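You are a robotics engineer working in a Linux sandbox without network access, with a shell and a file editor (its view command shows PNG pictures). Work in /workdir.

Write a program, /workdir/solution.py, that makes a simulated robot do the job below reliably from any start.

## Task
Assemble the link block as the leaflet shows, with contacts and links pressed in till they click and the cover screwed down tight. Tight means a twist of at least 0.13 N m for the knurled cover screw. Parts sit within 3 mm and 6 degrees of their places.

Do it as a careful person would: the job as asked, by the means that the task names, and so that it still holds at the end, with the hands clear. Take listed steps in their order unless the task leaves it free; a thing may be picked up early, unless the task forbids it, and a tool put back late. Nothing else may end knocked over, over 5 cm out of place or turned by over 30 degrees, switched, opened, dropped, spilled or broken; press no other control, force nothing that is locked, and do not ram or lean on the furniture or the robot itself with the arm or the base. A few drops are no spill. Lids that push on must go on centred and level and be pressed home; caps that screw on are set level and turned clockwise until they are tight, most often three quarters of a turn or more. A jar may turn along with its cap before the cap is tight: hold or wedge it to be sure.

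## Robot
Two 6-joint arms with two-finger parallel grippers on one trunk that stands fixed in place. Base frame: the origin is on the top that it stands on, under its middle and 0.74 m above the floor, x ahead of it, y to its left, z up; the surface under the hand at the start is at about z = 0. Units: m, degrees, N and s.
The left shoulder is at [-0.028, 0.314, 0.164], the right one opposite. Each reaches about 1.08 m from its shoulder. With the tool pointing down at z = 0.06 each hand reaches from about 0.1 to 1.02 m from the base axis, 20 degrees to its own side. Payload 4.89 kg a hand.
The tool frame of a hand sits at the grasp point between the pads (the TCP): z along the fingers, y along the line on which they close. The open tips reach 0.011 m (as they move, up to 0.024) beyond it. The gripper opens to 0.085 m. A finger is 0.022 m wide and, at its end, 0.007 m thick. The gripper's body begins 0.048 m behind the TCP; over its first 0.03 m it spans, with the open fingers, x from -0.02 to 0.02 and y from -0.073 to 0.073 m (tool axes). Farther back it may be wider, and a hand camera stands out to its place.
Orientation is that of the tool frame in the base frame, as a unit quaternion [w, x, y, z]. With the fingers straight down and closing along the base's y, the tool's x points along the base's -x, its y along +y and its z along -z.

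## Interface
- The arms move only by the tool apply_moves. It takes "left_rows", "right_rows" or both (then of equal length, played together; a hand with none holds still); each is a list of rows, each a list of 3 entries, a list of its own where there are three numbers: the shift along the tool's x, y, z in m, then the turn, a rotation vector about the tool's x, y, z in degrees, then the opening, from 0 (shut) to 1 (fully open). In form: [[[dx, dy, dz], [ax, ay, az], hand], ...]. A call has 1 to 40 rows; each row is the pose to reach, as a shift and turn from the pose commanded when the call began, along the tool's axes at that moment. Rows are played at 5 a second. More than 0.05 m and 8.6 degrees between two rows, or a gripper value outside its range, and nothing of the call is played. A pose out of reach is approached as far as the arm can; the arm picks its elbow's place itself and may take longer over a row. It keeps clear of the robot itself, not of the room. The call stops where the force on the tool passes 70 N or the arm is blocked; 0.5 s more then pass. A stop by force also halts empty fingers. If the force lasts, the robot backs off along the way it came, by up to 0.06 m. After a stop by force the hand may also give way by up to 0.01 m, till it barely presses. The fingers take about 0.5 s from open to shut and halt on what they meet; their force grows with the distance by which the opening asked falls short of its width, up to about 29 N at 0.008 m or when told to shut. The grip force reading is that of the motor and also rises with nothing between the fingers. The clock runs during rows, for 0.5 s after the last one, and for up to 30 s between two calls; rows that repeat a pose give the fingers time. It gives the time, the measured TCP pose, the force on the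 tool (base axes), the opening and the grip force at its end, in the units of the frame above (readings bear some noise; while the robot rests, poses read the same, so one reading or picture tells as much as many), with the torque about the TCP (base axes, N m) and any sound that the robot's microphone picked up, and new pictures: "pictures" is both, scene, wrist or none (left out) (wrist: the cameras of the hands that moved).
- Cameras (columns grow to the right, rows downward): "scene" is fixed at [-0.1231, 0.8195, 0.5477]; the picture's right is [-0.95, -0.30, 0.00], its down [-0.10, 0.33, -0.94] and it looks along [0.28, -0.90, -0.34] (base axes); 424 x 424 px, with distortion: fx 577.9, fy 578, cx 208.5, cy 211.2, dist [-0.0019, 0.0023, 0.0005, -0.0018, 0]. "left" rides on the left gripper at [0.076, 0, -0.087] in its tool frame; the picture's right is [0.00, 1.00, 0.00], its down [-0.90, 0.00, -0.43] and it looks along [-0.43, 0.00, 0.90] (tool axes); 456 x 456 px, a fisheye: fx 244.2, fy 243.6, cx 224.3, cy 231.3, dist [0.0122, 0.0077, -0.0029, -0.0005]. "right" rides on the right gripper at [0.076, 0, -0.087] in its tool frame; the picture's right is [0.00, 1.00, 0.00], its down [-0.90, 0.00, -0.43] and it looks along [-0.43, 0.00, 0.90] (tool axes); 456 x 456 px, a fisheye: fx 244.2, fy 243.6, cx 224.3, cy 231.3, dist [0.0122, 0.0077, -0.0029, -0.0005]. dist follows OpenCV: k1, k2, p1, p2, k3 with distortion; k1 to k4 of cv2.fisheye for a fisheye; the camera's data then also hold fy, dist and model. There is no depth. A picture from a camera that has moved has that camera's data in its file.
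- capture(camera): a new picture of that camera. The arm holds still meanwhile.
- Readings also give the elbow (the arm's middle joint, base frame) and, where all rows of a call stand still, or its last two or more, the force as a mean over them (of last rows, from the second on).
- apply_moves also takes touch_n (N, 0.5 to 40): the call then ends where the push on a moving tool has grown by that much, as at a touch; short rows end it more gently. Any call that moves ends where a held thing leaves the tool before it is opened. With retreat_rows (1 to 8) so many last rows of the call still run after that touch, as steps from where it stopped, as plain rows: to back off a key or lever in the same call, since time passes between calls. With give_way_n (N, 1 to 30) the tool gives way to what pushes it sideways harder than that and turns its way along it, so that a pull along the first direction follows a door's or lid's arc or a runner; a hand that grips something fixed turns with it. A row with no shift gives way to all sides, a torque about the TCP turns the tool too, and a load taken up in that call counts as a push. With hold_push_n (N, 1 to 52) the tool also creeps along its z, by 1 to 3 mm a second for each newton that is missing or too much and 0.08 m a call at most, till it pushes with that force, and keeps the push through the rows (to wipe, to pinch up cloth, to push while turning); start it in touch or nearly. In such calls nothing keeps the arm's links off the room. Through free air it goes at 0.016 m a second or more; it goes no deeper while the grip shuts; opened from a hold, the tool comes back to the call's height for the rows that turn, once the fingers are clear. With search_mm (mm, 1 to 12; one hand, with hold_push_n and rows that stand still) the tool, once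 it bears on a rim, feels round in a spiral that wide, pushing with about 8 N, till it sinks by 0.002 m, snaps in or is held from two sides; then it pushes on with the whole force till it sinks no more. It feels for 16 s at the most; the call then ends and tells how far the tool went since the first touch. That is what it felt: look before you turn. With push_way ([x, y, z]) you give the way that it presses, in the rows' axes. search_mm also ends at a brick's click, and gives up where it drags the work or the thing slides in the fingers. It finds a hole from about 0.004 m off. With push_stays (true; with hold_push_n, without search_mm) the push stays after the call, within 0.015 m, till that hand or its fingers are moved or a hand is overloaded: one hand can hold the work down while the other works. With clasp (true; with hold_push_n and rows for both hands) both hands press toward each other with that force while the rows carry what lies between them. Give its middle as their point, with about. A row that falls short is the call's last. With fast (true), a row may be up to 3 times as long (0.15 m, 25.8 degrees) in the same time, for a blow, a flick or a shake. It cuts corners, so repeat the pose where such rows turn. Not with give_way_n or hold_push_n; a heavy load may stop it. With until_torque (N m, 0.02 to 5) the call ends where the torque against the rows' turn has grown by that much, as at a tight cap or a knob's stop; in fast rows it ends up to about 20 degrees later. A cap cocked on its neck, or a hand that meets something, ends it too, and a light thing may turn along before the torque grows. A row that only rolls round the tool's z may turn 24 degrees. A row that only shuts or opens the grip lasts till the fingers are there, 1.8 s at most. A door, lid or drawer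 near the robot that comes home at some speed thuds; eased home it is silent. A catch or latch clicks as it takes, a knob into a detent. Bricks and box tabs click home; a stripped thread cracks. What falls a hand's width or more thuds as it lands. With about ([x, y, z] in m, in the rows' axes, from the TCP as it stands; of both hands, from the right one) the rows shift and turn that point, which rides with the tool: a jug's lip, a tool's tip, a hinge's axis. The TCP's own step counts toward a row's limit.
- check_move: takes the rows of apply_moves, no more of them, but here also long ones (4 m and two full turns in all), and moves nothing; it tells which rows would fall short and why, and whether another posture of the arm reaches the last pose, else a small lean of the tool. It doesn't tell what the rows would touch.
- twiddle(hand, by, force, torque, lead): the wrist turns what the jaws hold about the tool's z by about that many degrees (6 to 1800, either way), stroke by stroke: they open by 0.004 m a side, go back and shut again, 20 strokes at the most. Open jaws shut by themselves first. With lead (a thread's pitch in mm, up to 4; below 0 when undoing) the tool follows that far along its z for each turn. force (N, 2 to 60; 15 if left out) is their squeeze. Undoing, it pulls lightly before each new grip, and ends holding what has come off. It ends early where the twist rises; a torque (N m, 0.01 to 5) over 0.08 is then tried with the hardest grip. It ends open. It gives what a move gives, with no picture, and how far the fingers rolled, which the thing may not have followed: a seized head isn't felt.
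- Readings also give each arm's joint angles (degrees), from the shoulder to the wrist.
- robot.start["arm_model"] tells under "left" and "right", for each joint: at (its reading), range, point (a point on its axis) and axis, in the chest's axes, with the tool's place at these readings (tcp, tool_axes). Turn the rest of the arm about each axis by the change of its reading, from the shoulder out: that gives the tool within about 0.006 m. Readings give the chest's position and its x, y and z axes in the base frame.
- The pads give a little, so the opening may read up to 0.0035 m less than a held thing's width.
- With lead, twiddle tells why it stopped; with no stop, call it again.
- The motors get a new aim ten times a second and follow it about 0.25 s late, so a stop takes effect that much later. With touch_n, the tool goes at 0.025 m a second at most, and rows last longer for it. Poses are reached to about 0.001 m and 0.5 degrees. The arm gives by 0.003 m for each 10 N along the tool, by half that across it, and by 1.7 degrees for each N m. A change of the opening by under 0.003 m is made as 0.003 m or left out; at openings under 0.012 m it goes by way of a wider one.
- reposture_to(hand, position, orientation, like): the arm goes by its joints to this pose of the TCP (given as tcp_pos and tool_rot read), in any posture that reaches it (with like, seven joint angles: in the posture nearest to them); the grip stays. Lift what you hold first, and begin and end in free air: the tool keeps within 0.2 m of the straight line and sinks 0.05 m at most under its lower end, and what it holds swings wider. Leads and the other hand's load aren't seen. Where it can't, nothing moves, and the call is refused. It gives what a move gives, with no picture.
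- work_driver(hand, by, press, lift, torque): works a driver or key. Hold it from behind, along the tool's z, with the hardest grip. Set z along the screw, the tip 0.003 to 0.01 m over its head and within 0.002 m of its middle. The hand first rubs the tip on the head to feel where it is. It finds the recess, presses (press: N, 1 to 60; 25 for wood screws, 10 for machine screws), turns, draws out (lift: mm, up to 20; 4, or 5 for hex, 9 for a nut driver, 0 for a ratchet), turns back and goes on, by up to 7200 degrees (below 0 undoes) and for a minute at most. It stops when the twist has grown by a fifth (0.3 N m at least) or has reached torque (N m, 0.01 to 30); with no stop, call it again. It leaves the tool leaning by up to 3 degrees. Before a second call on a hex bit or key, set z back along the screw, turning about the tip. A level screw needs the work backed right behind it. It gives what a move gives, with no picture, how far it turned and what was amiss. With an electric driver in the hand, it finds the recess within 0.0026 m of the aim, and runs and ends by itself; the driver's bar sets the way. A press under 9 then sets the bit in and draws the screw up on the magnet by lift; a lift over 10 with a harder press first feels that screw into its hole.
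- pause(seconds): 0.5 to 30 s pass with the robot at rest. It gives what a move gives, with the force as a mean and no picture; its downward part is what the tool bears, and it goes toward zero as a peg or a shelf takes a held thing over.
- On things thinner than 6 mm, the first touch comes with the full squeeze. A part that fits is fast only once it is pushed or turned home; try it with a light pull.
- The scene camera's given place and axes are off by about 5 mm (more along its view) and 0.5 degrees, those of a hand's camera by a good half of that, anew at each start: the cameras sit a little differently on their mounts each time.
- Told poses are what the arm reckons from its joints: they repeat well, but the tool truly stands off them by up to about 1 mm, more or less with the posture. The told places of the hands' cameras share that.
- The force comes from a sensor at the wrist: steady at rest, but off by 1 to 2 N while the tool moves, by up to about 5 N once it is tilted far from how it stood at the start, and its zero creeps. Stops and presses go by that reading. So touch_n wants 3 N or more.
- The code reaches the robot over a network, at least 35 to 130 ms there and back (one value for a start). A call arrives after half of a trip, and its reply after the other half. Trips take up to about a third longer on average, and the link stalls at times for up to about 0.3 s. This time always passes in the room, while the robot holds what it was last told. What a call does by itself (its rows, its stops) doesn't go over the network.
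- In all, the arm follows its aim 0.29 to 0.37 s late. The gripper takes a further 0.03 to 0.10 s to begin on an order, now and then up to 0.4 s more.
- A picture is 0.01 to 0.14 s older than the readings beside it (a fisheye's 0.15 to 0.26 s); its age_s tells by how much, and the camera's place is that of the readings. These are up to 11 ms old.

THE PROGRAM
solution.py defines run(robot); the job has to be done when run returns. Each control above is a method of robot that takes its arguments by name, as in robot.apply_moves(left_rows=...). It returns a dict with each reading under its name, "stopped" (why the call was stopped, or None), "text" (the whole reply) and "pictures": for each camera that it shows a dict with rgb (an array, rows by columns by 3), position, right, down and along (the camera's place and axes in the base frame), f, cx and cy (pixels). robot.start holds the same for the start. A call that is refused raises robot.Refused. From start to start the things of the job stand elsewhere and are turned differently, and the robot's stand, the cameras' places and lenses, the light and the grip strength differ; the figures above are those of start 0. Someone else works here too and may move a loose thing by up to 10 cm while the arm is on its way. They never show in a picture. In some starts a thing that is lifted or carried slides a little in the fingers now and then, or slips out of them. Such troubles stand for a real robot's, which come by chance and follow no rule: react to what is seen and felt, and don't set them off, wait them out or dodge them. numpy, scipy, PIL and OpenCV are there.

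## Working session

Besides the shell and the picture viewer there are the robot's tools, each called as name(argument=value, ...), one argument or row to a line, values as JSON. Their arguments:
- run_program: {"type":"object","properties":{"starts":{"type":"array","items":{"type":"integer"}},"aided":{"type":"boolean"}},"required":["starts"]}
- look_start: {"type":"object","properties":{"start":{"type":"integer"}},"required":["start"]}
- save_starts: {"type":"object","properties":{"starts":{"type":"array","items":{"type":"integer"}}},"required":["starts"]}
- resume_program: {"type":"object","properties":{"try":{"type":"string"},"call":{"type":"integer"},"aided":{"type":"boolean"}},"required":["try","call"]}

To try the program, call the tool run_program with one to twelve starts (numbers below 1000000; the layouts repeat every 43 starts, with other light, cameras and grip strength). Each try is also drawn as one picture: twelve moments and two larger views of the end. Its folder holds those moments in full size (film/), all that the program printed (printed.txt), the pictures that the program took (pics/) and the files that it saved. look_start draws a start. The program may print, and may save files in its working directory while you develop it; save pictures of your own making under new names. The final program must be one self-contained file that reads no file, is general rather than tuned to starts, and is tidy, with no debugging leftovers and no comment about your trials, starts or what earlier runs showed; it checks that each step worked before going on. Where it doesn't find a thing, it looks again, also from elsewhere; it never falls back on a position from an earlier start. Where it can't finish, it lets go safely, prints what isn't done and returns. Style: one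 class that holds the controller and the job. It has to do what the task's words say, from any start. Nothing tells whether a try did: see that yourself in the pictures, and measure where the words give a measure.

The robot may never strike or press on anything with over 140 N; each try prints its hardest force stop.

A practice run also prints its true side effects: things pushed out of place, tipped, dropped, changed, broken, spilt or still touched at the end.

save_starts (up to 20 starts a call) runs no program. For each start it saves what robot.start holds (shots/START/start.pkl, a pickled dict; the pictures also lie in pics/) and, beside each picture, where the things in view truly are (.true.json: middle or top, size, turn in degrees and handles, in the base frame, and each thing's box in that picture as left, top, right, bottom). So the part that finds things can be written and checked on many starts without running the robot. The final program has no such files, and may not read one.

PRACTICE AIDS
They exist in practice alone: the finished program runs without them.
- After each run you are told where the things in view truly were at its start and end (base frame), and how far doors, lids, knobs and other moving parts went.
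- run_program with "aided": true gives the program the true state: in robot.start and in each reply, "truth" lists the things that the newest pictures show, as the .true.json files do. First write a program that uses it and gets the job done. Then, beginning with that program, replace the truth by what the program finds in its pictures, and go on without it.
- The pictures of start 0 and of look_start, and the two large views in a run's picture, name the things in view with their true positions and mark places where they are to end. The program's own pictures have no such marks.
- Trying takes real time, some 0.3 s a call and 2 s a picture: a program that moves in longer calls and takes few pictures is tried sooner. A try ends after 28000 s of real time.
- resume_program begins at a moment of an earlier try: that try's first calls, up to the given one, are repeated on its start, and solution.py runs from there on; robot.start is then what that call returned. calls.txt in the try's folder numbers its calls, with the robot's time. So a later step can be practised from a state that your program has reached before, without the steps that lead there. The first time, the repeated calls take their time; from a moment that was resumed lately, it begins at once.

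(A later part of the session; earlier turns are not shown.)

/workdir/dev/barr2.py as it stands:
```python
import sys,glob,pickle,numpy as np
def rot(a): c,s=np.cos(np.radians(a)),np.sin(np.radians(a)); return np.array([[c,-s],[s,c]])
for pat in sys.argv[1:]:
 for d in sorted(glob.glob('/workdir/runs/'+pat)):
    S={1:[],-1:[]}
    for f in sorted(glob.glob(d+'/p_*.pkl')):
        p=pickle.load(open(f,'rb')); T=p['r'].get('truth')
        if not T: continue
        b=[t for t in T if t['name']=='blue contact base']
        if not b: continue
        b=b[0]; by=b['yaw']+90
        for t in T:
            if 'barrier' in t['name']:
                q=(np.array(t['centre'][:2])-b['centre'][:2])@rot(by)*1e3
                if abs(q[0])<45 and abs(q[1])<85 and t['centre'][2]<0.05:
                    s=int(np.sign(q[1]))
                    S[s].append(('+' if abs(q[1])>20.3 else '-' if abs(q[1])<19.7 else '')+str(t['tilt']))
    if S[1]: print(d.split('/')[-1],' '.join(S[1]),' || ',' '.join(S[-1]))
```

run_program(
  starts=[72,73,74,75,76,77,78,79,80,81,82,86],
  aided=true,
)

```text
start 72: the program ran to its end; ended at 1075 s after 425 calls; force stops 0; side effects: none; picture: runs/047_start72/film.png
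truly, at the start (base frame, m): blue contact base middle [0.374, -0.222, 0.036], turned -86.0 degrees; white phase barrier middle [0.378, -0.371, 0.027], turned -87.0 degrees; white phase barrier middle [0.38, -0.413, 0.027], turned -87.0 degrees; amber clear cover middle [0.23, -0.237, 0.032], turned -106.0 degrees; heavy fork contact middle [0.214, -0.011, 0.024], turned -38.0 degrees; heavy fork contact middle [0.231, -0.075, 0.024], turned -97.0 degrees; heavy fork contact middle [0.272, 0.004, 0.024], turned -65.0 degrees; heavy fork contact middle [0.289, -0.06, 0.024], turned -48.0 degrees; heavy fork contact middle [0.33, 0.019, 0.024], turned -54.0 degrees; heavy fork contact middle [0.347, -0.045, 0.024], turned -34.0 degrees; red blade link middle [0.279, -0.423, 0.023], turned -87.0 degrees; yellow blade link middle [0.281, -0.469, 0.023], turned -87.0 degrees; blue blade link middle [0.276, -0.377, 0.023], turned -87.0 degrees; knurled cover screw middle [0.357, -0.462, 0.018], turned 43.0 degrees; knurled cover screw middle [0.411, -0.459, 0.018], turned 64.0 degrees; green kit board middle [0.332, -0.42, 0.008], turned -87.0 degrees
truly, at the end (base frame, m): blue contact base middle [0.373, -0.22, 0.036], turned -86.0 degrees; white phase barrier middle [0.372, -0.2, 0.046], turned -85.0 degrees; white phase barrier middle [0.375, -0.239, 0.046], turned -85.0 degrees; amber clear cover middle [0.373, -0.219, 0.079], turned -86.0 degrees; heavy fork contact middle [0.354, -0.261, 0.031], turned -85.0 degrees; heavy fork contact middle [0.351, -0.221, 0.031], turned -85.0 degrees; heavy fork contact middle [0.348, -0.181, 0.031], turned -86.0 degrees; heavy fork contact middle [0.392, -0.178, 0.031], turned -86.0 degrees; red blade link middle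 [0.37, -0.18, 0.05], turned -86.0 degrees; yellow blade link middle [0.373, -0.22, 0.05], turned -85.0 degrees; blue blade link middle [0.376, -0.259, 0.05], turned -85.0 degrees; knurled cover screw middle [0.368, -0.15, 0.074], turned 27.0 degrees; knurled cover screw middle [0.378, -0.289, 0.074], turned -61.0 degrees; link block leaflet middle [0.58, -0.176, 0.133], turned -98.0 degrees; green kit board middle [0.23, -0.237, 0.011], turned -106.0 degrees; green kit board middle [0.282, -0.027, 0.008], turned -76.0 degrees
A screw needs another go: it slipped out of the fingers.
A screw needs another go: it slipped out of the fingers.
The link block is assembled.

start 73: the program ran to its end; ended at 827 s after 313 calls; force stops 0; side effects: none; picture: runs/047_start73/film.png
truly, at the start (base frame, m): blue contact base middle [0.366, -0.22, 0.036], turned -94.0 degrees; white phase barrier middle [0.367, -0.401, 0.027], turned -99.0 degrees; white phase barrier middle [0.361, -0.443, 0.027], turned -99.0 degrees; amber clear cover middle [0.252, -0.207, 0.032], turned -94.0 degrees; heavy fork contact middle [0.21, 0.011, 0.024], turned -52.0 degrees; heavy fork contact middle [0.21, -0.055, 0.024], turned -111.0 degrees; heavy fork contact middle [0.27, 0.011, 0.024], turned -79.0 degrees; heavy fork contact middle [0.27, -0.055, 0.024], turned -62.0 degrees; heavy fork contact middle [0.33, 0.012, 0.024], turned -68.0 degrees; heavy fork contact middle [0.33, -0.054, 0.024], turned -48.0 degrees; red blade link middle [0.259, -0.431, 0.023], turned -99.0 degrees; yellow blade link middle [0.252, -0.477, 0.023], turned -99.0 degrees; blue blade link middle [0.266, -0.386, 0.023], turned -99.0 degrees; knurled cover screw middle [0.328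, -0.486, 0.018], turned 31.0 degrees; knurled cover screw middle [0.381, -0.495, 0.018], turned 52.0 degrees; green kit board middle [0.312, -0.44, 0.008], turned -99.0 degrees
truly, at the end (base frame, m): blue contact base middle [0.367, -0.219, 0.036], turned -94.0 degrees; white phase barrier middle [0.369, -0.2, 0.046], turned -94.0 degrees; white phase barrier middle [0.366, -0.239, 0.046], turned -94.0 degrees; amber clear cover middle [0.367, -0.22, 0.079], turned -94.0 degrees; heavy fork contact middle [0.342, -0.258, 0.031], turned -95.0 degrees; heavy fork contact middle [0.345, -0.218, 0.031], turned -95.0 degrees; heavy fork contact middle [0.348, -0.178, 0.031], turned -94.0 degrees; heavy fork contact middle [0.392, -0.181, 0.031], turned -94.0 degrees; red blade link middle [0.37, -0.18, 0.05], turned -94.0 degrees; yellow blade link middle [0.367, -0.219, 0.05], turned -94.0 degrees; blue blade link middle [0.364, -0.259, 0.05], turned -95.0 degrees; knurled cover screw middle [0.372, -0.15, 0.074], turned 21.0 degrees; knurled cover screw middle [0.362, -0.289, 0.074], turned 41.0 degrees; green kit board middle [0.252, -0.207, 0.011], turned -94.0 degrees; link block leaflet middle [0.599, -0.188, 0.133], turned -86.0 degrees; green kit board middle [0.272, -0.022, 0.008], turned -89.0 degrees
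The link block is assembled.

start 74: the program ran to its end; ended at 870 s after 328 calls; force stops 0; side effects: none; picture: runs/047_start74/film.png
truly, at the start (base frame, m): blue contact base middle [0.383, -0.22, 0.036], turned -92.0 degrees; white phase barrier middle [0.291, -0.374, 0.027], turned -76.0 degrees; white phase barrier middle [0.301, -0.415, 0.027], turned -76.0 degrees; amber clear cover middle [0.195, -0.232, 0.032], turned -61.0 degrees; heavy fork contact middle [0.259, 0.006, 0.024], turned -60.0 degrees; heavy fork contact middle [0.251, -0.059, 0.024], turned -119.0 degrees; heavy fork contact middle [0.319, -0.001, 0.024], turned -87.0 degrees; heavy fork contact middle [0.31, -0.067, 0.024], turned -69.0 degrees; heavy fork contact middle [0.378, -0.009, 0.024], turned -76.0 degrees; heavy fork contact middle [0.37, -0.074, 0.024], turned -56.0 degrees; red blade link middle [0.202, -0.443, 0.023], turned -76.0 degrees; yellow blade link middle [0.213, -0.487, 0.023], turned -76.0 degrees; blue blade link middle [0.192, -0.398, 0.023], turned -76.0 degrees; knurled cover screw middle [0.287, -0.468, 0.018], turned 53.0 degrees; knurled cover screw middle [0.339, -0.455, 0.018], turned 74.0 degrees; green kit board middle [0.255, -0.43, 0.008], turned -76.0 degrees
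truly, at the end (base frame, m): blue contact base middle [0.382, -0.22, 0.036], turned -92.0 degrees; white phase barrier middle [0.382, -0.2, 0.046], turned -92.0 degrees; white phase barrier middle [0.381, -0.241, 0.046], turned -92.0 degrees; amber clear cover middle [0.382, -0.22, 0.079], turned -92.0 degrees; heavy fork contact middle [0.358, -0.26, 0.031], turned -92.0 degrees; heavy fork contact middle [0.36, -0.22, 0.031], turned -92.0 degrees; heavy fork contact middle [0.361, -0.18, 0.031], turned -92.0 degrees; heavy fork contact middle [0.405, -0.181, 0.031], turned -92.0 degrees; red blade link middle [0.383, -0.18, 0.05], turned -92.0 degrees; yellow blade link middle [0.382, -0.22, 0.05], turned -92.0 degrees; blue blade link middle [0.38, -0.26, 0.05], turned -92.0 degrees; knurled cover screw middle [0.384, -0.151, 0.074], turned 27.0 degrees; knurled cover screw middle [0.379, -0.29, 0.074], turned 49.0 degrees; link block leaflet middle [0.588, -0.26, 0.133], turned -87.0 degrees; green kit board middle [0.195, -0.232, 0.011], turned -61.0 degrees; green kit board middle [0.313, -0.034, 0.008], turned -97.0 degrees
The link block is assembled.

start 75: the program ran to its end; ended at 990 s after 398 calls; force stops 0; side effects: none; picture: runs/047_start75/film.png
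truly, at the start (base frame, m): blue contact base middle [0.326, -0.237, 0.036], turned -95.0 degrees; white phase barrier middle [0.311, -0.386, 0.027], turned -100.0 degrees; white phase barrier middle [0.304, -0.428, 0.027], turned -100.0 degrees; amber clear cover middle [0.182, -0.227, 0.032], turned -93.0 degrees; heavy fork contact middle [0.22, -0.019, 0.024], turned -41.0 degrees; heavy fork contact middle [0.233, -0.084, 0.024], turned -100.0 degrees; heavy fork contact middle [0.279, -0.007, 0.024], turned -68.0 degrees; heavy fork contact middle [0.292, -0.071, 0.024], turned -51.0 degrees; heavy fork contact middle [0.337, 0.005, 0.024], turned -57.0 degrees; heavy fork contact middle [0.351, -0.059, 0.024], turned -37.0 degrees; red blade link middle [0.203, -0.414, 0.023], turned -100.0 degrees; yellow blade link middle [0.195, -0.46, 0.023], turned -100.0 degrees; blue blade link middle [0.21, -0.369, 0.023], turned -100.0 degrees; knurled cover screw middle [0.27, -0.471, 0.018], turned 30.0 degrees; knurled cover screw middle [0.323, -0.48, 0.018], turned 51.0 degrees; link block leaflet middle [0.593, -0.206, 0.133], turned -89.0 degrees
truly, at the end (base frame, m): blue contact base middle [0.325, -0.237, 0.036], turned -95.0 degrees; white phase barrier middle [0.326, -0.217, 0.046], turned -95.0 degrees; white phase barrier middle [0.323, -0.257, 0.046], turned -95.0 degrees; amber clear cover middle [0.325, -0.237, 0.079], turned -95.0 degrees; heavy fork contact middle [0.299, -0.275, 0.031], turned -95.0 degrees; heavy fork contact middle [0.303, -0.235, 0.031], turned -95.0 degrees; heavy fork contact middle [0.307, -0.195, 0.031], turned -95.0 degrees; heavy fork contact middle [0.35, -0.199, 0.031], turned -95.0 degrees; red blade link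 middle [0.329, -0.197, 0.05], turned -95.0 degrees; yellow blade link middle [0.325, -0.237, 0.05], turned -95.0 degrees; blue blade link middle [0.321, -0.277, 0.05], turned -95.0 degrees; knurled cover screw middle [0.331, -0.167, 0.074], turned 24.0 degrees; knurled cover screw middle [0.319, -0.307, 0.074], turned -13.0 degrees; link block leaflet middle [0.593, -0.206, 0.133], turned -89.0 degrees; green kit board middle [0.286, -0.038, 0.008], turned -78.0 degrees; green kit board middle [0.182, -0.227, 0.011], turned -93.0 degrees
A contact needs another go: it slipped out of the fingers.
The link block is assembled.

start 76: the program ran to its end; ended at 877 s after 314 calls; force stops 0; side effects: none; picture: runs/047_start76/film.png
truly, at the start (base frame, m): blue contact base middle [0.328, -0.225, 0.036], turned -99.0 degrees; white phase barrier middle [0.318, -0.374, 0.027], turned -94.0 degrees; white phase barrier middle [0.315, -0.415, 0.027], turned -94.0 degrees; amber clear cover middle [0.196, -0.233, 0.032], turned -73.0 degrees; heavy fork contact middle [0.26, 0.039, 0.024], turned -78.0 degrees; heavy fork contact middle [0.233, -0.021, 0.024], turned -136.0 degrees; heavy fork contact middle [0.315, 0.014, 0.024], turned -104.0 degrees; heavy fork contact middle [0.287, -0.046, 0.024], turned -87.0 degrees; heavy fork contact middle [0.369, -0.011, 0.024], turned -93.0 degrees; heavy fork contact middle [0.342, -0.071, 0.024], turned -73.0 degrees; red blade link middle [0.213, -0.412, 0.023], turned -94.0 degrees; yellow blade link middle [0.209, -0.457, 0.023], turned -94.0 degrees; blue blade link middle [0.216, -0.366, 0.023], turned -94.0 degrees; knurled cover screw middle [0.285, -0.461, 0.018], turned 35.0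 degrees; knurled cover screw middle [0.339, -0.466, 0.018], turned 56.0 degrees; black pressure gauge middle [0.354, 0.137, 0.041], turned -68.0 degrees
truly, at the end (base frame, m): blue contact base middle [0.327, -0.225, 0.036], turned -99.0 degrees; white phase barrier middle [0.33, -0.205, 0.046], turned -99.0 degrees; white phase barrier middle [0.324, -0.245, 0.046], turned -99.0 degrees; amber clear cover middle [0.327, -0.225, 0.079], turned -99.0 degrees; heavy fork contact middle [0.299, -0.261, 0.031], turned -99.0 degrees; heavy fork contact middle [0.305, -0.221, 0.031], turned -99.0 degrees; heavy fork contact middle [0.312, -0.182, 0.031], turned -99.0 degrees; red blade link middle [0.333, -0.185, 0.05], turned -99.0 degrees; yellow blade link middle [0.327, -0.225, 0.05], turned -99.0 degrees; blue blade link middle [0.321, -0.264, 0.05], turned -99.0 degrees; knurled cover screw middle [0.338, -0.156, 0.074], turned 16.0 degrees; knurled cover screw middle [0.316, -0.294, 0.074], turned -20.0 degrees; green kit board middle [0.196, -0.233, 0.011], turned -73.0 degrees; link block leaflet middle [0.593, -0.294, 0.133], turned -89.0 degrees; green kit board middle [0.301, -0.016, 0.008], turned -115.0 degrees; green kit board middle [0.275, -0.416, 0.008], turned -95.0 degrees
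The link block is assembled.

start 77: the program ran to its end; ended at 964 s after 329 calls; force stops 0; side effects: none; picture: runs/047_start77/film.png
truly, at the start (base frame, m): blue contact base middle [0.358, -0.234, 0.036], turned -104.0 degrees; white phase barrier middle [0.381, -0.401, 0.027], turned -95.0 degrees; white phase barrier middle [0.377, -0.443, 0.027], turned -95.0 degrees; amber clear cover middle [0.177, -0.246, 0.032], turned -72.0 degrees; heavy fork contact middle [0.268, 0.034, 0.024], turned -62.0 degrees; heavy fork contact middle [0.257, -0.031, 0.024], turned -121.0 degrees; heavy fork contact middle [0.327, 0.025, 0.024], turned -89.0 degrees; heavy fork contact middle [0.317, -0.041, 0.024], turned -72.0 degrees; heavy fork contact middle [0.387, 0.015, 0.024], turned -78.0 degrees; heavy fork contact middle [0.376, -0.05, 0.024], turned -58.0 degrees; red blade link middle [0.275, -0.438, 0.023], turned -95.0 degrees; yellow blade link middle [0.271, -0.484, 0.023], turned -95.0 degrees; blue blade link middle [0.28, -0.392, 0.023], turned -95.0 degrees; knurled cover screw middle [0.347, -0.489, 0.018], turned 34.0 degrees; knurled cover screw middle [0.401, -0.494, 0.018], turned 55.0 degrees; link block leaflet middle [0.563, -0.159, 0.133], turned -94.0 degrees
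truly, at the end (base frame, m): blue contact base middle [0.357, -0.233, 0.036], turned -104.0 degrees; white phase barrier middle [0.361, -0.213, 0.046], turned -104.0 degrees; white phase barrier middle [0.352, -0.252, 0.046], turned -104.0 degrees; amber clear cover middle [0.356, -0.232, 0.079], turned -104.0 degrees; heavy fork contact middle [0.326, -0.266, 0.031], turned -103.0 degrees; heavy fork contact middle [0.335, -0.228, 0.031], turned -104.0 degrees; heavy fork contact middle [0.345, -0.189, 0.031], turned -104.0 degrees; heavy fork contact middle [0.388, -0.199, 0.031], turned -104.0 degrees; red blade link middle [0.366, -0.194, 0.05], turned -103.0 degrees; yellow blade link middle [0.357, -0.233, 0.05], turned -103.0 degrees; blue blade link middle [0.347, -0.272, 0.05], turned -104.0 degrees; knurled cover screw middle [0.373, -0.165, 0.074], turned 10.0 degrees; knurled cover screw middle [0.34, -0.301, 0.074], turned 18.0 degrees; link block leaflet middle [0.563, -0.159, 0.133], turned -94.0 degrees; green kit board middle [0.177, -0.246, 0.011], turned -72.0 degrees; green kit board middle [0.321, -0.008, 0.008], turned -100.0 degrees
The link block is assembled.

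start 78: the program ran to its end; ended at 897 s after 327 calls; force stops 0; side effects: none; picture: runs/047_start78/film.png
truly, at the start (base frame, m): blue contact base middle [0.345, -0.245, 0.036], turned -90.0 degrees; white phase barrier middle [0.376, -0.379, 0.027], turned -81.0 degrees; white phase barrier middle [0.382, -0.421, 0.027], turned -81.0 degrees; amber clear cover middle [0.192, -0.208, 0.032], turned -80.0 degrees; heavy fork contact middle [0.167, 0.018, 0.024], turned -64.0 degrees; heavy fork contact middle [0.155, -0.047, 0.024], turned -122.0 degrees; heavy fork contact middle [0.226, 0.006, 0.024], turned -90.0 degrees; heavy fork contact middle [0.214, -0.058, 0.024], turned -73.0 degrees; heavy fork contact middle [0.285, -0.005, 0.024], turned -79.0 degrees; heavy fork contact middle [0.273, -0.07, 0.024], turned -59.0 degrees; red blade link middle [0.282, -0.441, 0.023], turned -81.0 degrees; yellow blade link middle [0.289, -0.486, 0.023], turned -81.0 degrees; blue blade link middle [0.275, -0.395, 0.023], turned -81.0 degrees; knurled cover screw middle [0.364, -0.472, 0.018], turned 49.0 degrees; knurled cover screw middle [0.417, -0.464, 0.018], turned 70.0 degrees; green kit board middle [0.335, -0.432, 0.008], turned -81.0 degrees
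truly, at the end (base frame, m): blue contact base middle [0.345, -0.245, 0.036], turned -90.0 degrees; white phase barrier middle [0.345, -0.225, 0.046], turned -90.0 degrees; white phase barrier middle [0.345, -0.265, 0.046], turned -90.0 degrees; amber clear cover middle [0.345, -0.245, 0.079], turned -90.0 degrees; heavy fork contact middle [0.323, -0.285, 0.031], turned -89.0 degrees; heavy fork contact middle [0.323, -0.245, 0.031], turned -90.0 degrees; heavy fork contact middle [0.322, -0.205, 0.031], turned -90.0 degrees; red blade link middle [0.344, -0.205, 0.05], turned -90.0 degrees; yellow blade link middle [0.345, -0.245, 0.05], turned -90.0 degrees; blue blade link middle [0.345, -0.285, 0.05], turned -90.0 degrees; knurled cover screw middle [0.344, -0.175, 0.074], turned 21.0 degrees; knurled cover screw middle [0.345, -0.315, 0.074], turned 3.0 degrees; link block leaflet middle [0.57, -0.288, 0.133], turned -88.0 degrees; green kit board middle [0.192, -0.208, 0.011], turned -80.0 degrees; green kit board middle [0.222, -0.025, 0.008], turned -100.0 degrees; green kit board middle [0.339, -0.431, 0.008], turned -82.0 degrees
The link block is assembled.

start 79: the program ran to its end; ended at 905 s after 326 calls; force stops 0; side effects: none; picture: runs/047_start79/film.png
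truly, at the start (base frame, m): blue contact base middle [0.371, -0.228, 0.036], turned -111.0 degrees; white phase barrier middle [0.312, -0.368, 0.027], turned -88.0 degrees; white phase barrier middle [0.313, -0.41, 0.027], turned -88.0 degrees; amber clear cover middle [0.231, -0.235, 0.032], turned -94.0 degrees; heavy fork contact middle [0.14, -0.006, 0.024], turned -50.0 degrees; heavy fork contact middle [0.143, -0.072, 0.024], turned -108.0 degrees; heavy fork contact middle [0.199, -0.003, 0.024], turned -76.0 degrees; heavy fork contact middle [0.203, -0.069, 0.024], turned -59.0 degrees; heavy fork contact middle [0.259, 0.001, 0.024], turned -65.0 degrees; heavy fork contact middle [0.263, -0.065, 0.024], turned -45.0 degrees; red blade link middle [0.212, -0.418, 0.023], turned -88.0 degrees; yellow blade link middle [0.213, -0.464, 0.023], turned -88.0 degrees; blue blade link middle [0.21, -0.372, 0.023], turned -88.0 degrees; knurled cover screw middle [0.289, -0.459, 0.018], turned 42.0 degrees; knurled cover screw middle [0.343, -0.457, 0.018], turned 63.0 degrees; link block leaflet middle [0.57, -0.222, 0.133], turned -85.0 degrees
truly, at the end (base frame, m): blue contact base middle [0.371, -0.226, 0.036], turned -109.0 degrees; white phase barrier middle [0.377, -0.207, 0.046], turned -109.0 degrees; white phase barrier middle [0.364, -0.245, 0.046], turned -109.0 degrees; amber clear cover middle [0.371, -0.226, 0.078], turned -109.0 degrees; heavy fork contact middle [0.337, -0.257, 0.031], turned -110.0 degrees; heavy fork contact middle [0.35, -0.219, 0.031], turned -109.0 degrees; heavy fork contact middle [0.363, -0.181, 0.031], turned -109.0 degrees; red blade link middle [0.384, -0.189, 0.05], turned -110.0 degrees; yellow blade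 link middle [0.371, -0.226, 0.05], turned -109.0 degrees; blue blade link middle [0.358, -0.264, 0.05], turned -109.0 degrees; knurled cover screw middle [0.394, -0.16, 0.074], turned 0.0 degrees; knurled cover screw middle [0.348, -0.292, 0.074], turned 6.0 degrees; link block leaflet middle [0.57, -0.222, 0.133], turned -85.0 degrees; green kit board middle [0.231, -0.235, 0.011], turned -94.0 degrees; green kit board middle [0.202, -0.036, 0.008], turned -87.0 degrees; green kit board middle [0.275, -0.417, 0.008], turned -88.0 degrees
The link block is assembled.

start 80: the program ran to its end; ended at 866 s after 331 calls; force stops 0; side effects: none; picture: runs/047_start80/film.png
truly, at the start (base frame, m): blue contact base middle [0.349, -0.24, 0.036], turned -98.0 degrees; white phase barrier middle [0.3, -0.394, 0.027], turned -99.0 degrees; white phase barrier middle [0.293, -0.435, 0.027], turned -99.0 degrees; amber clear cover middle [0.183, -0.213, 0.032], turned -79.0 degrees; heavy fork contact middle [0.224, 0.045, 0.024], turned -73.0 degrees; heavy fork contact middle [0.201, -0.017, 0.024], turned -131.0 degrees; heavy fork contact middle [0.281, 0.025, 0.024], turned -100.0 degrees; heavy fork contact middle [0.258, -0.037, 0.024], turned -82.0 degrees; heavy fork contact middle [0.337, 0.004, 0.024], turned -89.0 degrees; heavy fork contact middle [0.314, -0.058, 0.024], turned -69.0 degrees; red blade link middle [0.192, -0.424, 0.023], turned -99.0 degrees; yellow blade link middle [0.185, -0.469, 0.023], turned -99.0 degrees; blue blade link middle [0.199, -0.378, 0.023], turned -99.0 degrees; knurled cover screw middle [0.261, -0.479, 0.018], turned 31.0 degrees; knurled cover screw middle [0.314, -0.487, 0.018], turned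 52.0 degrees; green kit board middle [0.245, -0.432, 0.008], turned -99.0 degrees
truly, at the end (base frame, m): blue contact base middle [0.348, -0.239, 0.036], turned -99.0 degrees; white phase barrier middle [0.35, -0.219, 0.046], turned -98.0 degrees; white phase barrier middle [0.345, -0.259, 0.046], turned -98.0 degrees; amber clear cover middle [0.348, -0.239, 0.078], turned -98.0 degrees; heavy fork contact middle [0.32, -0.276, 0.031], turned -99.0 degrees; heavy fork contact middle [0.326, -0.236, 0.031], turned -98.0 degrees; heavy fork contact middle [0.332, -0.196, 0.031], turned -98.0 degrees; red blade link middle [0.354, -0.2, 0.05], turned -98.0 degrees; yellow blade link middle [0.348, -0.239, 0.05], turned -99.0 degrees; blue blade link middle [0.342, -0.279, 0.05], turned -98.0 degrees; knurled cover screw middle [0.358, -0.17, 0.074], turned -46.0 degrees; knurled cover screw middle [0.337, -0.309, 0.074], turned 16.0 degrees; link block leaflet middle [0.581, -0.266, 0.133], turned -81.0 degrees; green kit board middle [0.183, -0.213, 0.011], turned -79.0 degrees; green kit board middle [0.268, -0.006, 0.008], turned -110.0 degrees; green kit board middle [0.278, -0.433, 0.008], turned -99.0 degrees
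The link block is assembled.

start 81: the program ran to its end; ended at 860 s after 312 calls; force stops 0; side effects: none; picture: runs/047_start81/film.png
truly, at the start (base frame, m): blue contact base middle [0.376, -0.233, 0.036], turned -99.0 degrees; white phase barrier middle [0.323, -0.399, 0.027], turned -92.0 degrees; white phase barrier middle [0.322, -0.441, 0.027], turned -92.0 degrees; amber clear cover middle [0.217, -0.244, 0.032], turned -101.0 degrees; heavy fork contact middle [0.256, 0.032, 0.024], turned -66.0 degrees; heavy fork contact middle [0.241, -0.033, 0.024], turned -125.0 degrees; heavy fork contact middle [0.315, 0.018, 0.024], turned -93.0 degrees; heavy fork contact middle [0.3, -0.046, 0.024], turned -76.0 degrees; heavy fork contact middle [0.373, 0.004, 0.024], turned -82.0 degrees; heavy fork contact middle [0.358, -0.06, 0.024], turned -62.0 degrees; red blade link middle [0.22, -0.442, 0.023], turned -92.0 degrees; yellow blade link middle [0.218, -0.488, 0.023], turned -92.0 degrees; blue blade link middle [0.221, -0.396, 0.023], turned -92.0 degrees; knurled cover screw middle [0.294, -0.488, 0.018], turned 38.0 degrees; knurled cover screw middle [0.348, -0.49, 0.018], turned 59.0 degrees; black pressure gauge middle [0.354, 0.137, 0.041], turned -68.0 degrees
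truly, at the end (base frame, m): blue contact base middle [0.375, -0.232, 0.036], turned -99.0 degrees; white phase barrier middle [0.378, -0.212, 0.046], turned -99.0 degrees; white phase barrier middle [0.372, -0.251, 0.046], turned -99.0 degrees; amber clear cover middle [0.375, -0.232, 0.079], turned -99.0 degrees; heavy fork contact middle [0.347, -0.268, 0.031], turned -99.0 degrees; heavy fork contact middle [0.353, -0.228, 0.031], turned -99.0 degrees; heavy fork contact middle [0.36, -0.189, 0.031], turned -100.0 degrees; red blade link middle [0.381, -0.192, 0.05], turned -99.0 degrees; yellow blade link middle [0.375, -0.232, 0.05], turned -99.0 degrees; blue blade link middle [0.369, -0.271, 0.05], turned -99.0 degrees; knurled cover screw middle [0.386, -0.162, 0.074], turned 18.0 degrees; knurled cover screw middle [0.364, -0.301, 0.074], turned -17.0 degrees; link block leaflet middle [0.598, -0.174, 0.133], turned -93.0 degrees; green kit board middle [0.217, -0.244, 0.011], turned -101.0 degrees; green kit board middle [0.309, -0.015, 0.008], turned -103.0 degrees; green kit board middle [0.275, -0.443, 0.008], turned -92.0 degrees
The link block is assembled.

start 82: the program ran to its end; ended at 917 s after 356 calls; force stops 0; side effects: none; picture: runs/047_start82/film.png
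truly, at the start (base frame, m): blue contact base middle [0.322, -0.229, 0.036], turned -83.0 degrees; white phase barrier middle [0.296, -0.401, 0.027], turned -91.0 degrees; white phase barrier middle [0.295, -0.443, 0.027], turned -91.0 degrees; amber clear cover middle [0.2, -0.218, 0.032], turned -108.0 degrees; heavy fork contact middle [0.206, 0.015, 0.024], turned -49.0 degrees; heavy fork contact middle [0.211, -0.051, 0.024], turned -107.0 degrees; heavy fork contact middle [0.266, 0.019, 0.024], turned -76.0 degrees; heavy fork contact middle [0.271, -0.046, 0.024], turned -58.0 degrees; heavy fork contact middle [0.326, 0.024, 0.024], turned -64.0 degrees; heavy fork contact middle [0.33, -0.042, 0.024], turned -44.0 degrees; red blade link middle [0.193, -0.445, 0.023], turned -91.0 degrees; yellow blade link middle [0.192, -0.491, 0.023], turned -91.0 degrees; blue blade link middle [0.194, -0.399, 0.023], turned -91.0 degrees; knurled cover screw middle [0.268, -0.49, 0.018], turned 39.0 degrees; knurled cover screw middle [0.322, -0.491, 0.018], turned 60.0 degrees; link block leaflet middle [0.605, -0.249, 0.133], turned -86.0 degrees
truly, at the end (base frame, m): blue contact base middle [0.321, -0.229, 0.036], turned -83.0 degrees; white phase barrier middle [0.318, -0.209, 0.046], turned -83.0 degrees; white phase barrier middle [0.323, -0.249, 0.046], turned -83.0 degrees; amber clear cover middle [0.321, -0.229, 0.079], turned -83.0 degrees; heavy fork contact middle [0.304, -0.271, 0.031], turned -83.0 degrees; heavy fork contact middle [0.299, -0.232, 0.031], turned -83.0 degrees; heavy fork contact middle [0.294, -0.192, 0.031], turned -83.0 degrees; red blade link middle [0.316, -0.189, 0.05], turned -83.0 degrees; yellow blade link middle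 [0.321, -0.229, 0.05], turned -83.0 degrees; blue blade link middle [0.325, -0.269, 0.05], turned -83.0 degrees; knurled cover screw middle [0.312, -0.159, 0.074], turned 30.0 degrees; knurled cover screw middle [0.329, -0.298, 0.074], turned 49.0 degrees; green kit board middle [0.2, -0.218, 0.011], turned -108.0 degrees; link block leaflet middle [0.605, -0.249, 0.133], turned -86.0 degrees; green kit board middle [0.268, -0.014, 0.008], turned -86.0 degrees; green kit board middle [0.279, -0.448, 0.008], turned -91.0 degrees
A contact needs another go: it slipped out of the fingers.
The link block is assembled.

start 86: the program ran to its end; ended at 493 s after 271 calls; force stops 0; side effects: none; picture: runs/047_start86/film.png
truly, at the start (base frame, m): blue contact base middle [0.354, -0.233, 0.036], turned -84.0 degrees; white phase barrier middle [0.342, -0.389, 0.027], turned -101.0 degrees; white phase barrier middle [0.334, -0.431, 0.027], turned -101.0 degrees; amber clear cover middle [0.189, -0.229, 0.032], turned -113.0 degrees; heavy fork contact middle [0.24, 0.028, 0.024], turned -71.0 degrees; heavy fork contact middle [0.22, -0.035, 0.024], turned -129.0 degrees; heavy fork contact middle [0.298, 0.01, 0.024], turned -97.0 degrees; heavy fork contact middle [0.278, -0.053, 0.024], turned -80.0 degrees; heavy fork contact middle [0.355, -0.009, 0.024], turned -86.0 degrees; heavy fork contact middle [0.335, -0.072, 0.024], turned -66.0 degrees; red blade link middle [0.233, -0.416, 0.023], turned -101.0 degrees; yellow blade link middle [0.225, -0.461, 0.023], turned -101.0 degrees; blue blade link middle [0.242, -0.37, 0.023], turned -101.0 degrees; knurled cover screw middle [0.3, -0.473, 0.018], turned 29.0 degrees; knurled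 cover screw middle [0.353, -0.483, 0.018], turned 50.0 degrees; green kit board middle [0.286, -0.426, 0.008], turned -101.0 degrees
truly, at the end (base frame, m): blue contact base middle [0.353, -0.229, 0.036], turned -84.0 degrees; white phase barrier middle [0.351, -0.21, 0.046], turned -84.0 degrees; white phase barrier middle [0.355, -0.249, 0.046], turned -84.0 degrees; amber clear cover middle [0.352, -0.221, 0.082], turned -84.0 degrees; heavy fork contact middle [0.335, -0.272, 0.031], turned -83.0 degrees; heavy fork contact middle [0.331, -0.232, 0.031], turned -83.0 degrees; heavy fork contact middle [0.327, -0.192, 0.031], turned -84.0 degrees; knurled cover screw middle [0.299, -0.473, 0.018], turned 29.0 degrees; knurled cover screw middle [0.352, -0.483, 0.018], turned 50.0 degrees; link block leaflet middle [0.543, -0.283, 0.133], turned -94.0 degrees; green kit board middle [0.189, -0.229, 0.011], turned -113.0 degrees; green kit board middle [0.288, -0.022, 0.008], turned -108.0 degrees; green kit board middle [0.286, -0.426, 0.008], turned -101.0 degrees; black pressure gauge middle [0.354, 0.137, 0.041], turned -68.0 degrees; push-in hose tail middle [0.292, 0.137, 0.03], turned 177.0 degrees; blue release collet middle [0.23, 0.137, 0.016], turned -136.0 degrees
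Stopped, because the cover could not be made out from close by. Not done: cover, cover screws.
```

```bash
cd /workdir && python3 dev/sum.py '047_*' | grep -v "^  press\|^  barr" ; python3 dev/barr2.py '047_*' | awk '{print $1, $NF}' | tr '\n' ';'; echo; grep -n "" runs/047_start86/log.txt | tail -n 105 | cut -c1-260
```

```text
== 047_start72 | A screw: slip. | A screw: slip. | The link block is assembled.
  parts 14 odd ['screw@[ -0. -70.] z80 t0 y0 #412']
  search 8 pop 0 short [] minshare 0.36 locate ['1.5271', '1.4691', '1.3855', '1.4753']
== 047_start73 | The link block is assembled.
  parts 14 odd ['screw@[ -0. -70.] z80 t0 y0 #300']
  search 7 pop 0 short [] minshare 0.3086 locate []
== 047_start74 | The link block is assembled.
  parts 14 odd ['screw@[  0. -70.] z80 t0 y0 #315']
  search 3 pop 0 short [] minshare 0.3375 locate []
== 047_start75 | A contact: slip. | The link block is assembled.
  parts 14 odd ['screw@[  0. -69.] z80 t0 y0 #385']
  search 3 pop 0 short [] minshare 0.402 locate ['1.421', '1.3155', '0.6791']
== 047_start76 | The link block is assembled.
  parts 14 odd ['screw@[  1. -71.] z80 t0 y0 #301']
  search 0 pop 0 short [] minshare 0.2263 locate []
== 047_start77 | The link block is assembled.
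  parts 14 odd ['screw@[ -0. -70.] z80 t0 y0 #316']
  search 5 pop 0 short [] minshare 0.2072 locate []
== 047_start78 | The link block is assembled.
  parts 14 odd ['screw@[  0. -70.] z80 t0 y0 #314']
  search 6 pop 0 short [] minshare 0.3602 locate []
== 047_start79 | The link block is assembled.
  parts 14 odd ['screw@[ -0. -70.] z80 t0 y0 #313']
  search 5 pop 0 short [] minshare 0.3746 locate []
== 047_start80 | The link block is assembled.
  parts 14 odd ['screw@[ -0. -70.] z80 t0 y0 #318']
  search 4 pop 0 short [] minshare 0.302 locate []
== 047_start81 | The link block is assembled.
  parts 14 odd ['screw@[  0. -71.] z80 t0 y0 #299']
  search 7 pop 0 short [] minshare 0.3675 locate []
== 047_start82 | A contact: slip. | The link block is assembled.
  parts 14 odd ['screw@[ -0. -69.] z80 t0 y0 #343']
  search 5 pop 0 short ['#163'] minshare 0.3248 locate ['0.7748']
== 047_start86 | Stopped, because the cover could not be made out from close by. Not done: cover, cover screws.
  parts 12 odd ['cover@[-0.  8.] z82 t0 y0 #270']
  search 4 pop 0 short [] minshare 0.0544 locate []
047_start72 0;047_start73 0;047_start74 0;047_start75 -0;047_start76 0;047_start77 -0;047_start78 0;047_start79 0;047_start80 0;047_start81 0;047_start82 -0;047_start86 0;
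269:   >> confirm link tray [  0.284   -0.4244   0.0001 -10.6783] 0.4375
270:#196 t351.2 move<take<pick [ 341.5 -388.1   70.3] F [ 0.1  0.5 -0.1] o 0.0853 0.1  
271:#197 t354.7 feel<lower<take [ 341.  -388.7   18.9] F [0.3 0.  0.2] o 0.0853 0.1 {'touch_n': 6} 
272:#198 t356.6 fingers<take<pick [ 341.1 -388.8   19.3] F [ 0.   0.1 -0.1] o 0.0762 34.6  
273:#199 t358.7 feel<take<pick [ 341.2 -388.8   39. ] F [ 0.   0.6 -0.4] o 0.0762 34.7 {'touch_n': 15} 
274:#200 t360.6 move<rise<take [ 341.3 -388.9  125.1] F [ 0.6  0.4 -0.7] o 0.0762 34.9  
275:#201 t362.2 move<travel<hover [ 352.6 -221.1  124.7] F [ 0.1 -1.  -0.8] o 0.0762 34.6  
276:#202 t363.7 move<travel<hover [ 352.3 -221.5  109.5] F [ 0.   0.5 -0.9] o 0.0762 34.4  
277:      held white phase barrier [-0.6  0.7 -7.5] yaw -84. tilt 0.
278:   >> confirm base [ 0.3534 -0.2323  0.0003  5.8446] 0.6088
279:#203 t364.8 move<install<bring_barrier [ 351.8 -212.7  109.6] F [ 0.2 -0.1 -0.6] o 0.0762 34.6  
280:#204 t366.3 move<insert<install [ 351.5 -212.4   59.9] F [ 0.2  0.6 -0.2] o 0.0762 34.9  
281:#205 t368.4 feel<lower<insert [ 351.7 -212.3   44.7] F [0.5 1.1 0.4] o 0.0762 34.4 {'touch_n': 5} ["stopped in row 8 (left hand): TOUCH"]
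282:#206 t370.8 insert<install<bring_barrier [ 351.4 -212.3   38.3] F [0.3 0.3 0.9] o 0.0762 35. {'hold_push_n': 9, 'search_mm': 6, 'push_way': [0.00028018772577627013, -0.005651786697087049, 0.9999839892728131]} ['the left tool went since the first touch: [0.
283:   >> insert [-0.      0.0002  0.      0.2321 -0.0852] 0. 1.
284:#207 t372.1 fingers<release<install [ 351.4 -212.3   38.3] F [ 0.5  0.  -0.2] o 0.0853 0.1  
285:#208 t373.6 move<rise<bring_barrier [ 351.5 -212.4   89.7] F [ 0.5  0.3 -0.7] o 0.0853 0.  
286:#209 t375.5 move<travel<hover [ 361.3 -308.1   90.1] F [0.3 0.4 0.1] o 0.0853 0.2  
287:   >> confirm base [ 0.3536 -0.2317 -0.0003  6.0124] 0.679
288:   >> barriers [np.float64(0.00030000000000000165), None]
289:#210 t376.8 move<pick<bring_barrier [ 361.5 -308.1  125.2] F [ 0.3  0.4 -0.1] o 0.0853 0.1  
290:#211 check left hand would fall short: row 6 (row 6: joint 3 at its end (1 is at the shoulder); short by 0.027 m and 0.0 
291:#212 check every row is in reach
292:#213 t378.3 move<travel<hover [ 333.4 -429.4  124.2] F [ 0.6 -0.1 -0.5] o 0.0853 0.  
293:#214 t380.0 move<travel<hover [ 333.7 -429.4   70.3] F [ 0.2 -0.1 -0.1] o 0.0853 0.1  
294:   >> confirm link tray [  0.2838  -0.4242   0.0002 -10.653 ] 0.4615
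295:#215 t381.1 move<take<pick [ 333.7 -429.4   70.2] F [0.2 0.  0. ] o 0.0853 0.  
296:#216 t384.6 feel<lower<take [ 333.  -429.9   19.6] F [0.9 0.2 0. ] o 0.0853 0.1 {'touch_n': 6} 
297:#217 t386.5 fingers<take<pick [ 333.2 -429.9   19.8] F [ 0.9  0.3 -0.2] o 0.0762 34.8  
298:#218 t388.4 feel<take<pick [ 333.  -429.7   38.9] F [ 0.4 -0.3 -0.2] o 0.0762 35.1 {'touch_n': 15} 
299:#219 t390.2 move<rise<take [ 333.1 -429.8  124.6] F [ 0.4  0.3 -1.1] o 0.0762 34.5  
300:#220 t391.9 move<travel<hover [ 356.5 -261.6  124.6] F [ 0.3 -0.7 -0.3] o 0.0762 34.2  
301:#221 t393.4 move<travel<hover [ 356.9 -261.8  109.7] F [-0.2  0.4  0. ] o 0.0762 34.7  
302:      held white phase barrier [-1.5  0.1 -7.2] yaw -84. tilt 0.
303:   >> confirm base [ 0.3534 -0.231   0.0002  5.8819] 0.724
304:#222 t394.5 move<install<bring_barrier [ 355.5 -251.4  109.3] F [ 0.3 -0.7 -0.2] o 0.0762 34.5  
305:#223 t396.0 move<insert<install [ 355.6 -250.9   60.3] F [-0.1  0.2 -1. ] o 0.0762 34.7  
306:#224 t398.1 feel<lower<insert [ 355.7 -251.5   45. ] F [ 0.3 -0.9 -1.2] o 0.0762 34.8 {'touch_n': 5} ["stopped in row 8 (left hand): TOUCH"]
307:#225 t415.8 insert<install<bring_barrier [ 355.4 -248.3   38.3] F [ -2.9 -11.6   5.8] o 0.0762 34.6 {'hold_push_n': 9, 'search_mm': 6, 'push_way': [0.18082893775460163, -0.005104543043308554, 0.9835013161713927]} ['the left tool went since the first touch:
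308:   >> insert [-0.0001  0.0027  0.0001  1.7905  1.6389] 0. 0.
309:#226 t417.5 fingers<release<install [ 355.4 -248.3   38.3] F [ 0.2 -0.1 -0.5] o 0.0853 0.  
310:#227 t418.9 move<rise<bring_barrier [ 356.6 -244.5   86. ] F [ 0.5  0.2 -1.6] o 0.0853 0.1  
311:#228 t420.0 move<rise<travel [ 358.4 -242.1   87.1] F [ 0.6 -0.4 -0.7] o 0.0853 0.2  
312:#229 t421.7 move<travel<hover [ 362.9 -304.1   86.4] F [ 0.   0.8 -0.5] o 0.0853 0.  
313:   >> confirm base [ 0.3528 -0.2284 -0.0003  6.0429] 0.491
314:   >> barriers [np.float64(0.00010000000000000286), np.float64(-9.999999999999593e-05)]
315:#230 t423.0 move<rise<travel [ 364.2 -302.6  122.3] F [ 0.   0.2 -0.5] o 0.0343 0.  
316:#231 t425.5 move<travel<hover [ 224.9 -240.2  122.8] F [ 1.   0.1 -0.6] o 0.0343 0.1  
317:#232 t426.9 move<travel<hover [ 224.9 -239.9   88.6] F [ 0.3  0.5 -0.4] o 0.0343 0.  
318:   >> confirm cover [  0.1892  -0.2275   0.0001 -23.1051] 0.7901
319:#233 t428.4 move<travel<hover [ 189.8 -226.9   69.9] F [0.7 0.3 0. ] o 0.0343 0.  
320:   >> confirm cover [  0.1899  -0.2281   0.0001 -23.1994] 0.76
321:#234 t429.5 move<take<fit_cover [ 189.8 -228.2   69.9] F [ 0.3 -0.1  0. ] o 0.0343 0.  
322:#235 t432.6 feel<lower<take [ 189.9 -228.3   26.7] F [ 0.   0.5 -0.5] o 0.0343 0.1 {'touch_n': 6} 
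323:#236 t433.9 fingers<take<fit_cover [ 189.9 -228.4   26.9] F [0.  0.1 0.6] o 0.0177 34.9  
324:#237 t436.0 feel<take<fit_cover [ 189.8 -228.5   46.7] F [-0.3  0.2 -1. ] o 0.0177 34.7 {'touch_n': 15} 
325:#238 t437.6 move<rise<take [ 189.5 -228.4  124.5] F [ 0.2  0.  -0.7] o 0.0177 34.7  
326:#239 t439.9 move<travel<hover [ 397.9 -223.9  124.2] F [-0.7  1.2 -0.6] o 0.0177 34.6  
327:      held amber clear cover [-0.1 -0.1 -4.8] yaw -84. tilt 0.
328:   >> confirm base [ 0.3531 -0.2281 -0.      6.0288] 0.8416
329:#240 t441.2 move<install<fit_cover [ 353.1 -227.9  123.7] F [ 0.2  0.5 -0.8] o 0.0177 34.6  
330:#241 t442.5 move<insert<install [ 353.3 -227.8   92.1] F [ 0.5  0.8 -0.2] o 0.0177 35.  
331:#242 t444.7 feel<lower<insert [ 353.1 -228.8   76.4] F [-0.2  0.2 -1.1] o 0.0177 35.3 {'touch_n': 5} ["stopped in row 9 (left hand): TOUCH"]
332:   >> insert [-0.     -0.0007  0.0019  0.1596 -0.1267] 0. 0.
333:#243 t446.0 fingers<release<install [ 353.1 -228.8   76.4] F [ 0.4  0.5 -1.1] o 0.0343 0.  
334:#244 t447.3 move<rise<cover_lies_flat [ 353.1 -229.1   99.8] F [0.  0.6 0.2] o 0.0343 0.  
335:#245 t450.6 move<cover_lies_flat<fit_cover [ 347.8 -178.8   99.6] F [ 0.7 -0.5 -0.4] o 0.0343 0.  
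336:#246 t451.6 move<press<cover_lies_flat [ 347.9 -178.9   88.8] F [-0.1  0.4  0. ] o 0. 25.2  
337:#247 t454.0 feel<lower<press [ 347.7 -178.8   76.6] F [ 0.4 -0.3  0.7] o 0. 25.9 {'touch_n': 5} ["stopped in row 9 (left hand): TOUCH"]
338:   >> press 0.0036 0.
339:#248 t455.3 move<press<cover_lies_flat [ 347.6 -178.7   88.4] F [ 0.3  0.  -0.8] o 0. 26.2  
340:#249 t456.6 move<rise<travel [ 347.4 -178.7  125.1] F [ 0.3  0.2 -0.7] o 0. 25.8  
341:#250 t460.0 move<travel<find_cover [ 360.2 -200.3  230.1] F [ 0.1  0.  -0.4] o 0. 25.6  
342:   >> search cover [ 0.3702 -0.2074  0.0001  6.3496] 0.3529
343:#251 t461.8 move<travel<hover [ 406.6 -203.9  124.8] F [0.  0.5 0.5] o 0.034 0.1  
344:#252 t463.2 move<travel<hover [ 405.7 -203.2   89.9] F [-0.6  0.   0. ] o 0.034 0.  
345:   >> confirm cover [ 0.3724 -0.2122  0.0001  6.1088] 0.083
346:#253 t464.5 move<rise<travel [ 405.7 -203.3  124.9] F [ 0.4  0.3 -0.4] o 0.034 0.1  
347:#254 t466.4 move<travel<find [ 359.7 -199.4  229.7] F [-0.2 -0.2 -0.3] o 0.034 0.  
348:   >> search cover [ 0.3701 -0.2077  0.0001  6.3423] 0.3529
349:#255 t468.1 move<travel<hover [ 406.  -203.3  124.9] F [ 0.7 -0.8 -0.1] o 0.034 0.1  
350:#256 t469.6 move<travel<hover [ 406.  -203.4   90.5] F [0.8 0.  0.1] o 0.034 0.  
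351:   >> confirm cover [ 0.3721 -0.2114  0.0001  6.2292] 0.0544
352:#257 t470.9 move<rise<travel [ 406.  -203.6  125.3] F [ 0.6  0.  -0.6] o 0.034 0.1  
353:#258 t472.8 move<travel<find [ 359.9 -199.9  230.5] F [-0.5  0.3 -0.3] o 0.034 0.1  
354:   >> search cover [ 0.37   -0.208   0.0001  6.3428] 0.3529
355:#259 t474.5 move<travel<hover [ 405.7 -203.7  124.6] F [ 0.3 -0.5 -0.1] o 0.034 0.1  
356:#260 t475.9 move<travel<hover [ 405.6 -204.    90.5] F [0.7 0.1 0.3] o 0.034 0.1  
357:   >> confirm cover [ 0.3724 -0.2125  0.0001  6.188 ] 0.0571
358:#261 t477.2 move<rise<travel [ 405.9 -204.1  124.7] F [-0.1  0.5 -0.6] o 0.034 0.  
359:#262 t479.1 move<travel<find [ 359.8 -200.8  229.8] F [ 0.6 -0.1 -0.3] o 0.034 0.  
360:   >> search cover [ 0.3699 -0.2072  0.0001  6.3307] 0.3529
361:#263 t480.8 move<travel<hover [ 405.9 -202.5  124.8] F [-0.3 -0.1 -0.4] o 0.034 0.1  
362:#264 t482.3 move<travel<hover [ 406.1 -202.8   90.5] F [0.7 0.  0.1] o 0.034 0.1  
363:   >> confirm cover [ 0.3723 -0.213   0.0001  6.1749] 0.083
364:#265 t483.6 move<rise<travel [ 405.9 -202.9  124.6] F [ 0.3  0.  -0.7] o 0.034 0.1  
365:#266 t485.5 move<travel<find [ 359.6 -200.3  229.8] F [ 0.5  0.1 -0.7] o 0.034 0.1  
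366:   >> search cover [ 0.37   -0.2072  0.0001  6.3087] 0.3529
367:#267 t487.2 move<travel<hover [ 406.1 -203.6  125.3] F [-0.3  0.8  0.4] o 0.034 0.  
368:#268 t488.6 move<travel<hover [ 405.9 -203.8   90.3] F [0.1 0.2 0.4] o 0.034 0.1  
369:   >> confirm cover [ 0.3723 -0.2114  0.0001  6.1885] 0.0544
370:#269 t489.9 move<rise<travel [ 405.9 -203.6  124.9] F [-0.4  0.5 -0.5] o 0.034 0.1  
371:#270 t491.8 move<travel<find [ 360.3 -200.2  230. ] F [ 0.8  0.2 -0.9] o 0.034 0.1  
372:   >> search cover [ 0.3701 -0.2073  0.0001  6.3539] 0.3529
373:#271 t493.1 move<travel<withdraw [ 360.3 -200.2  230. ] F [ 0.9  0.  -0.9] o 0.034 0.  
```

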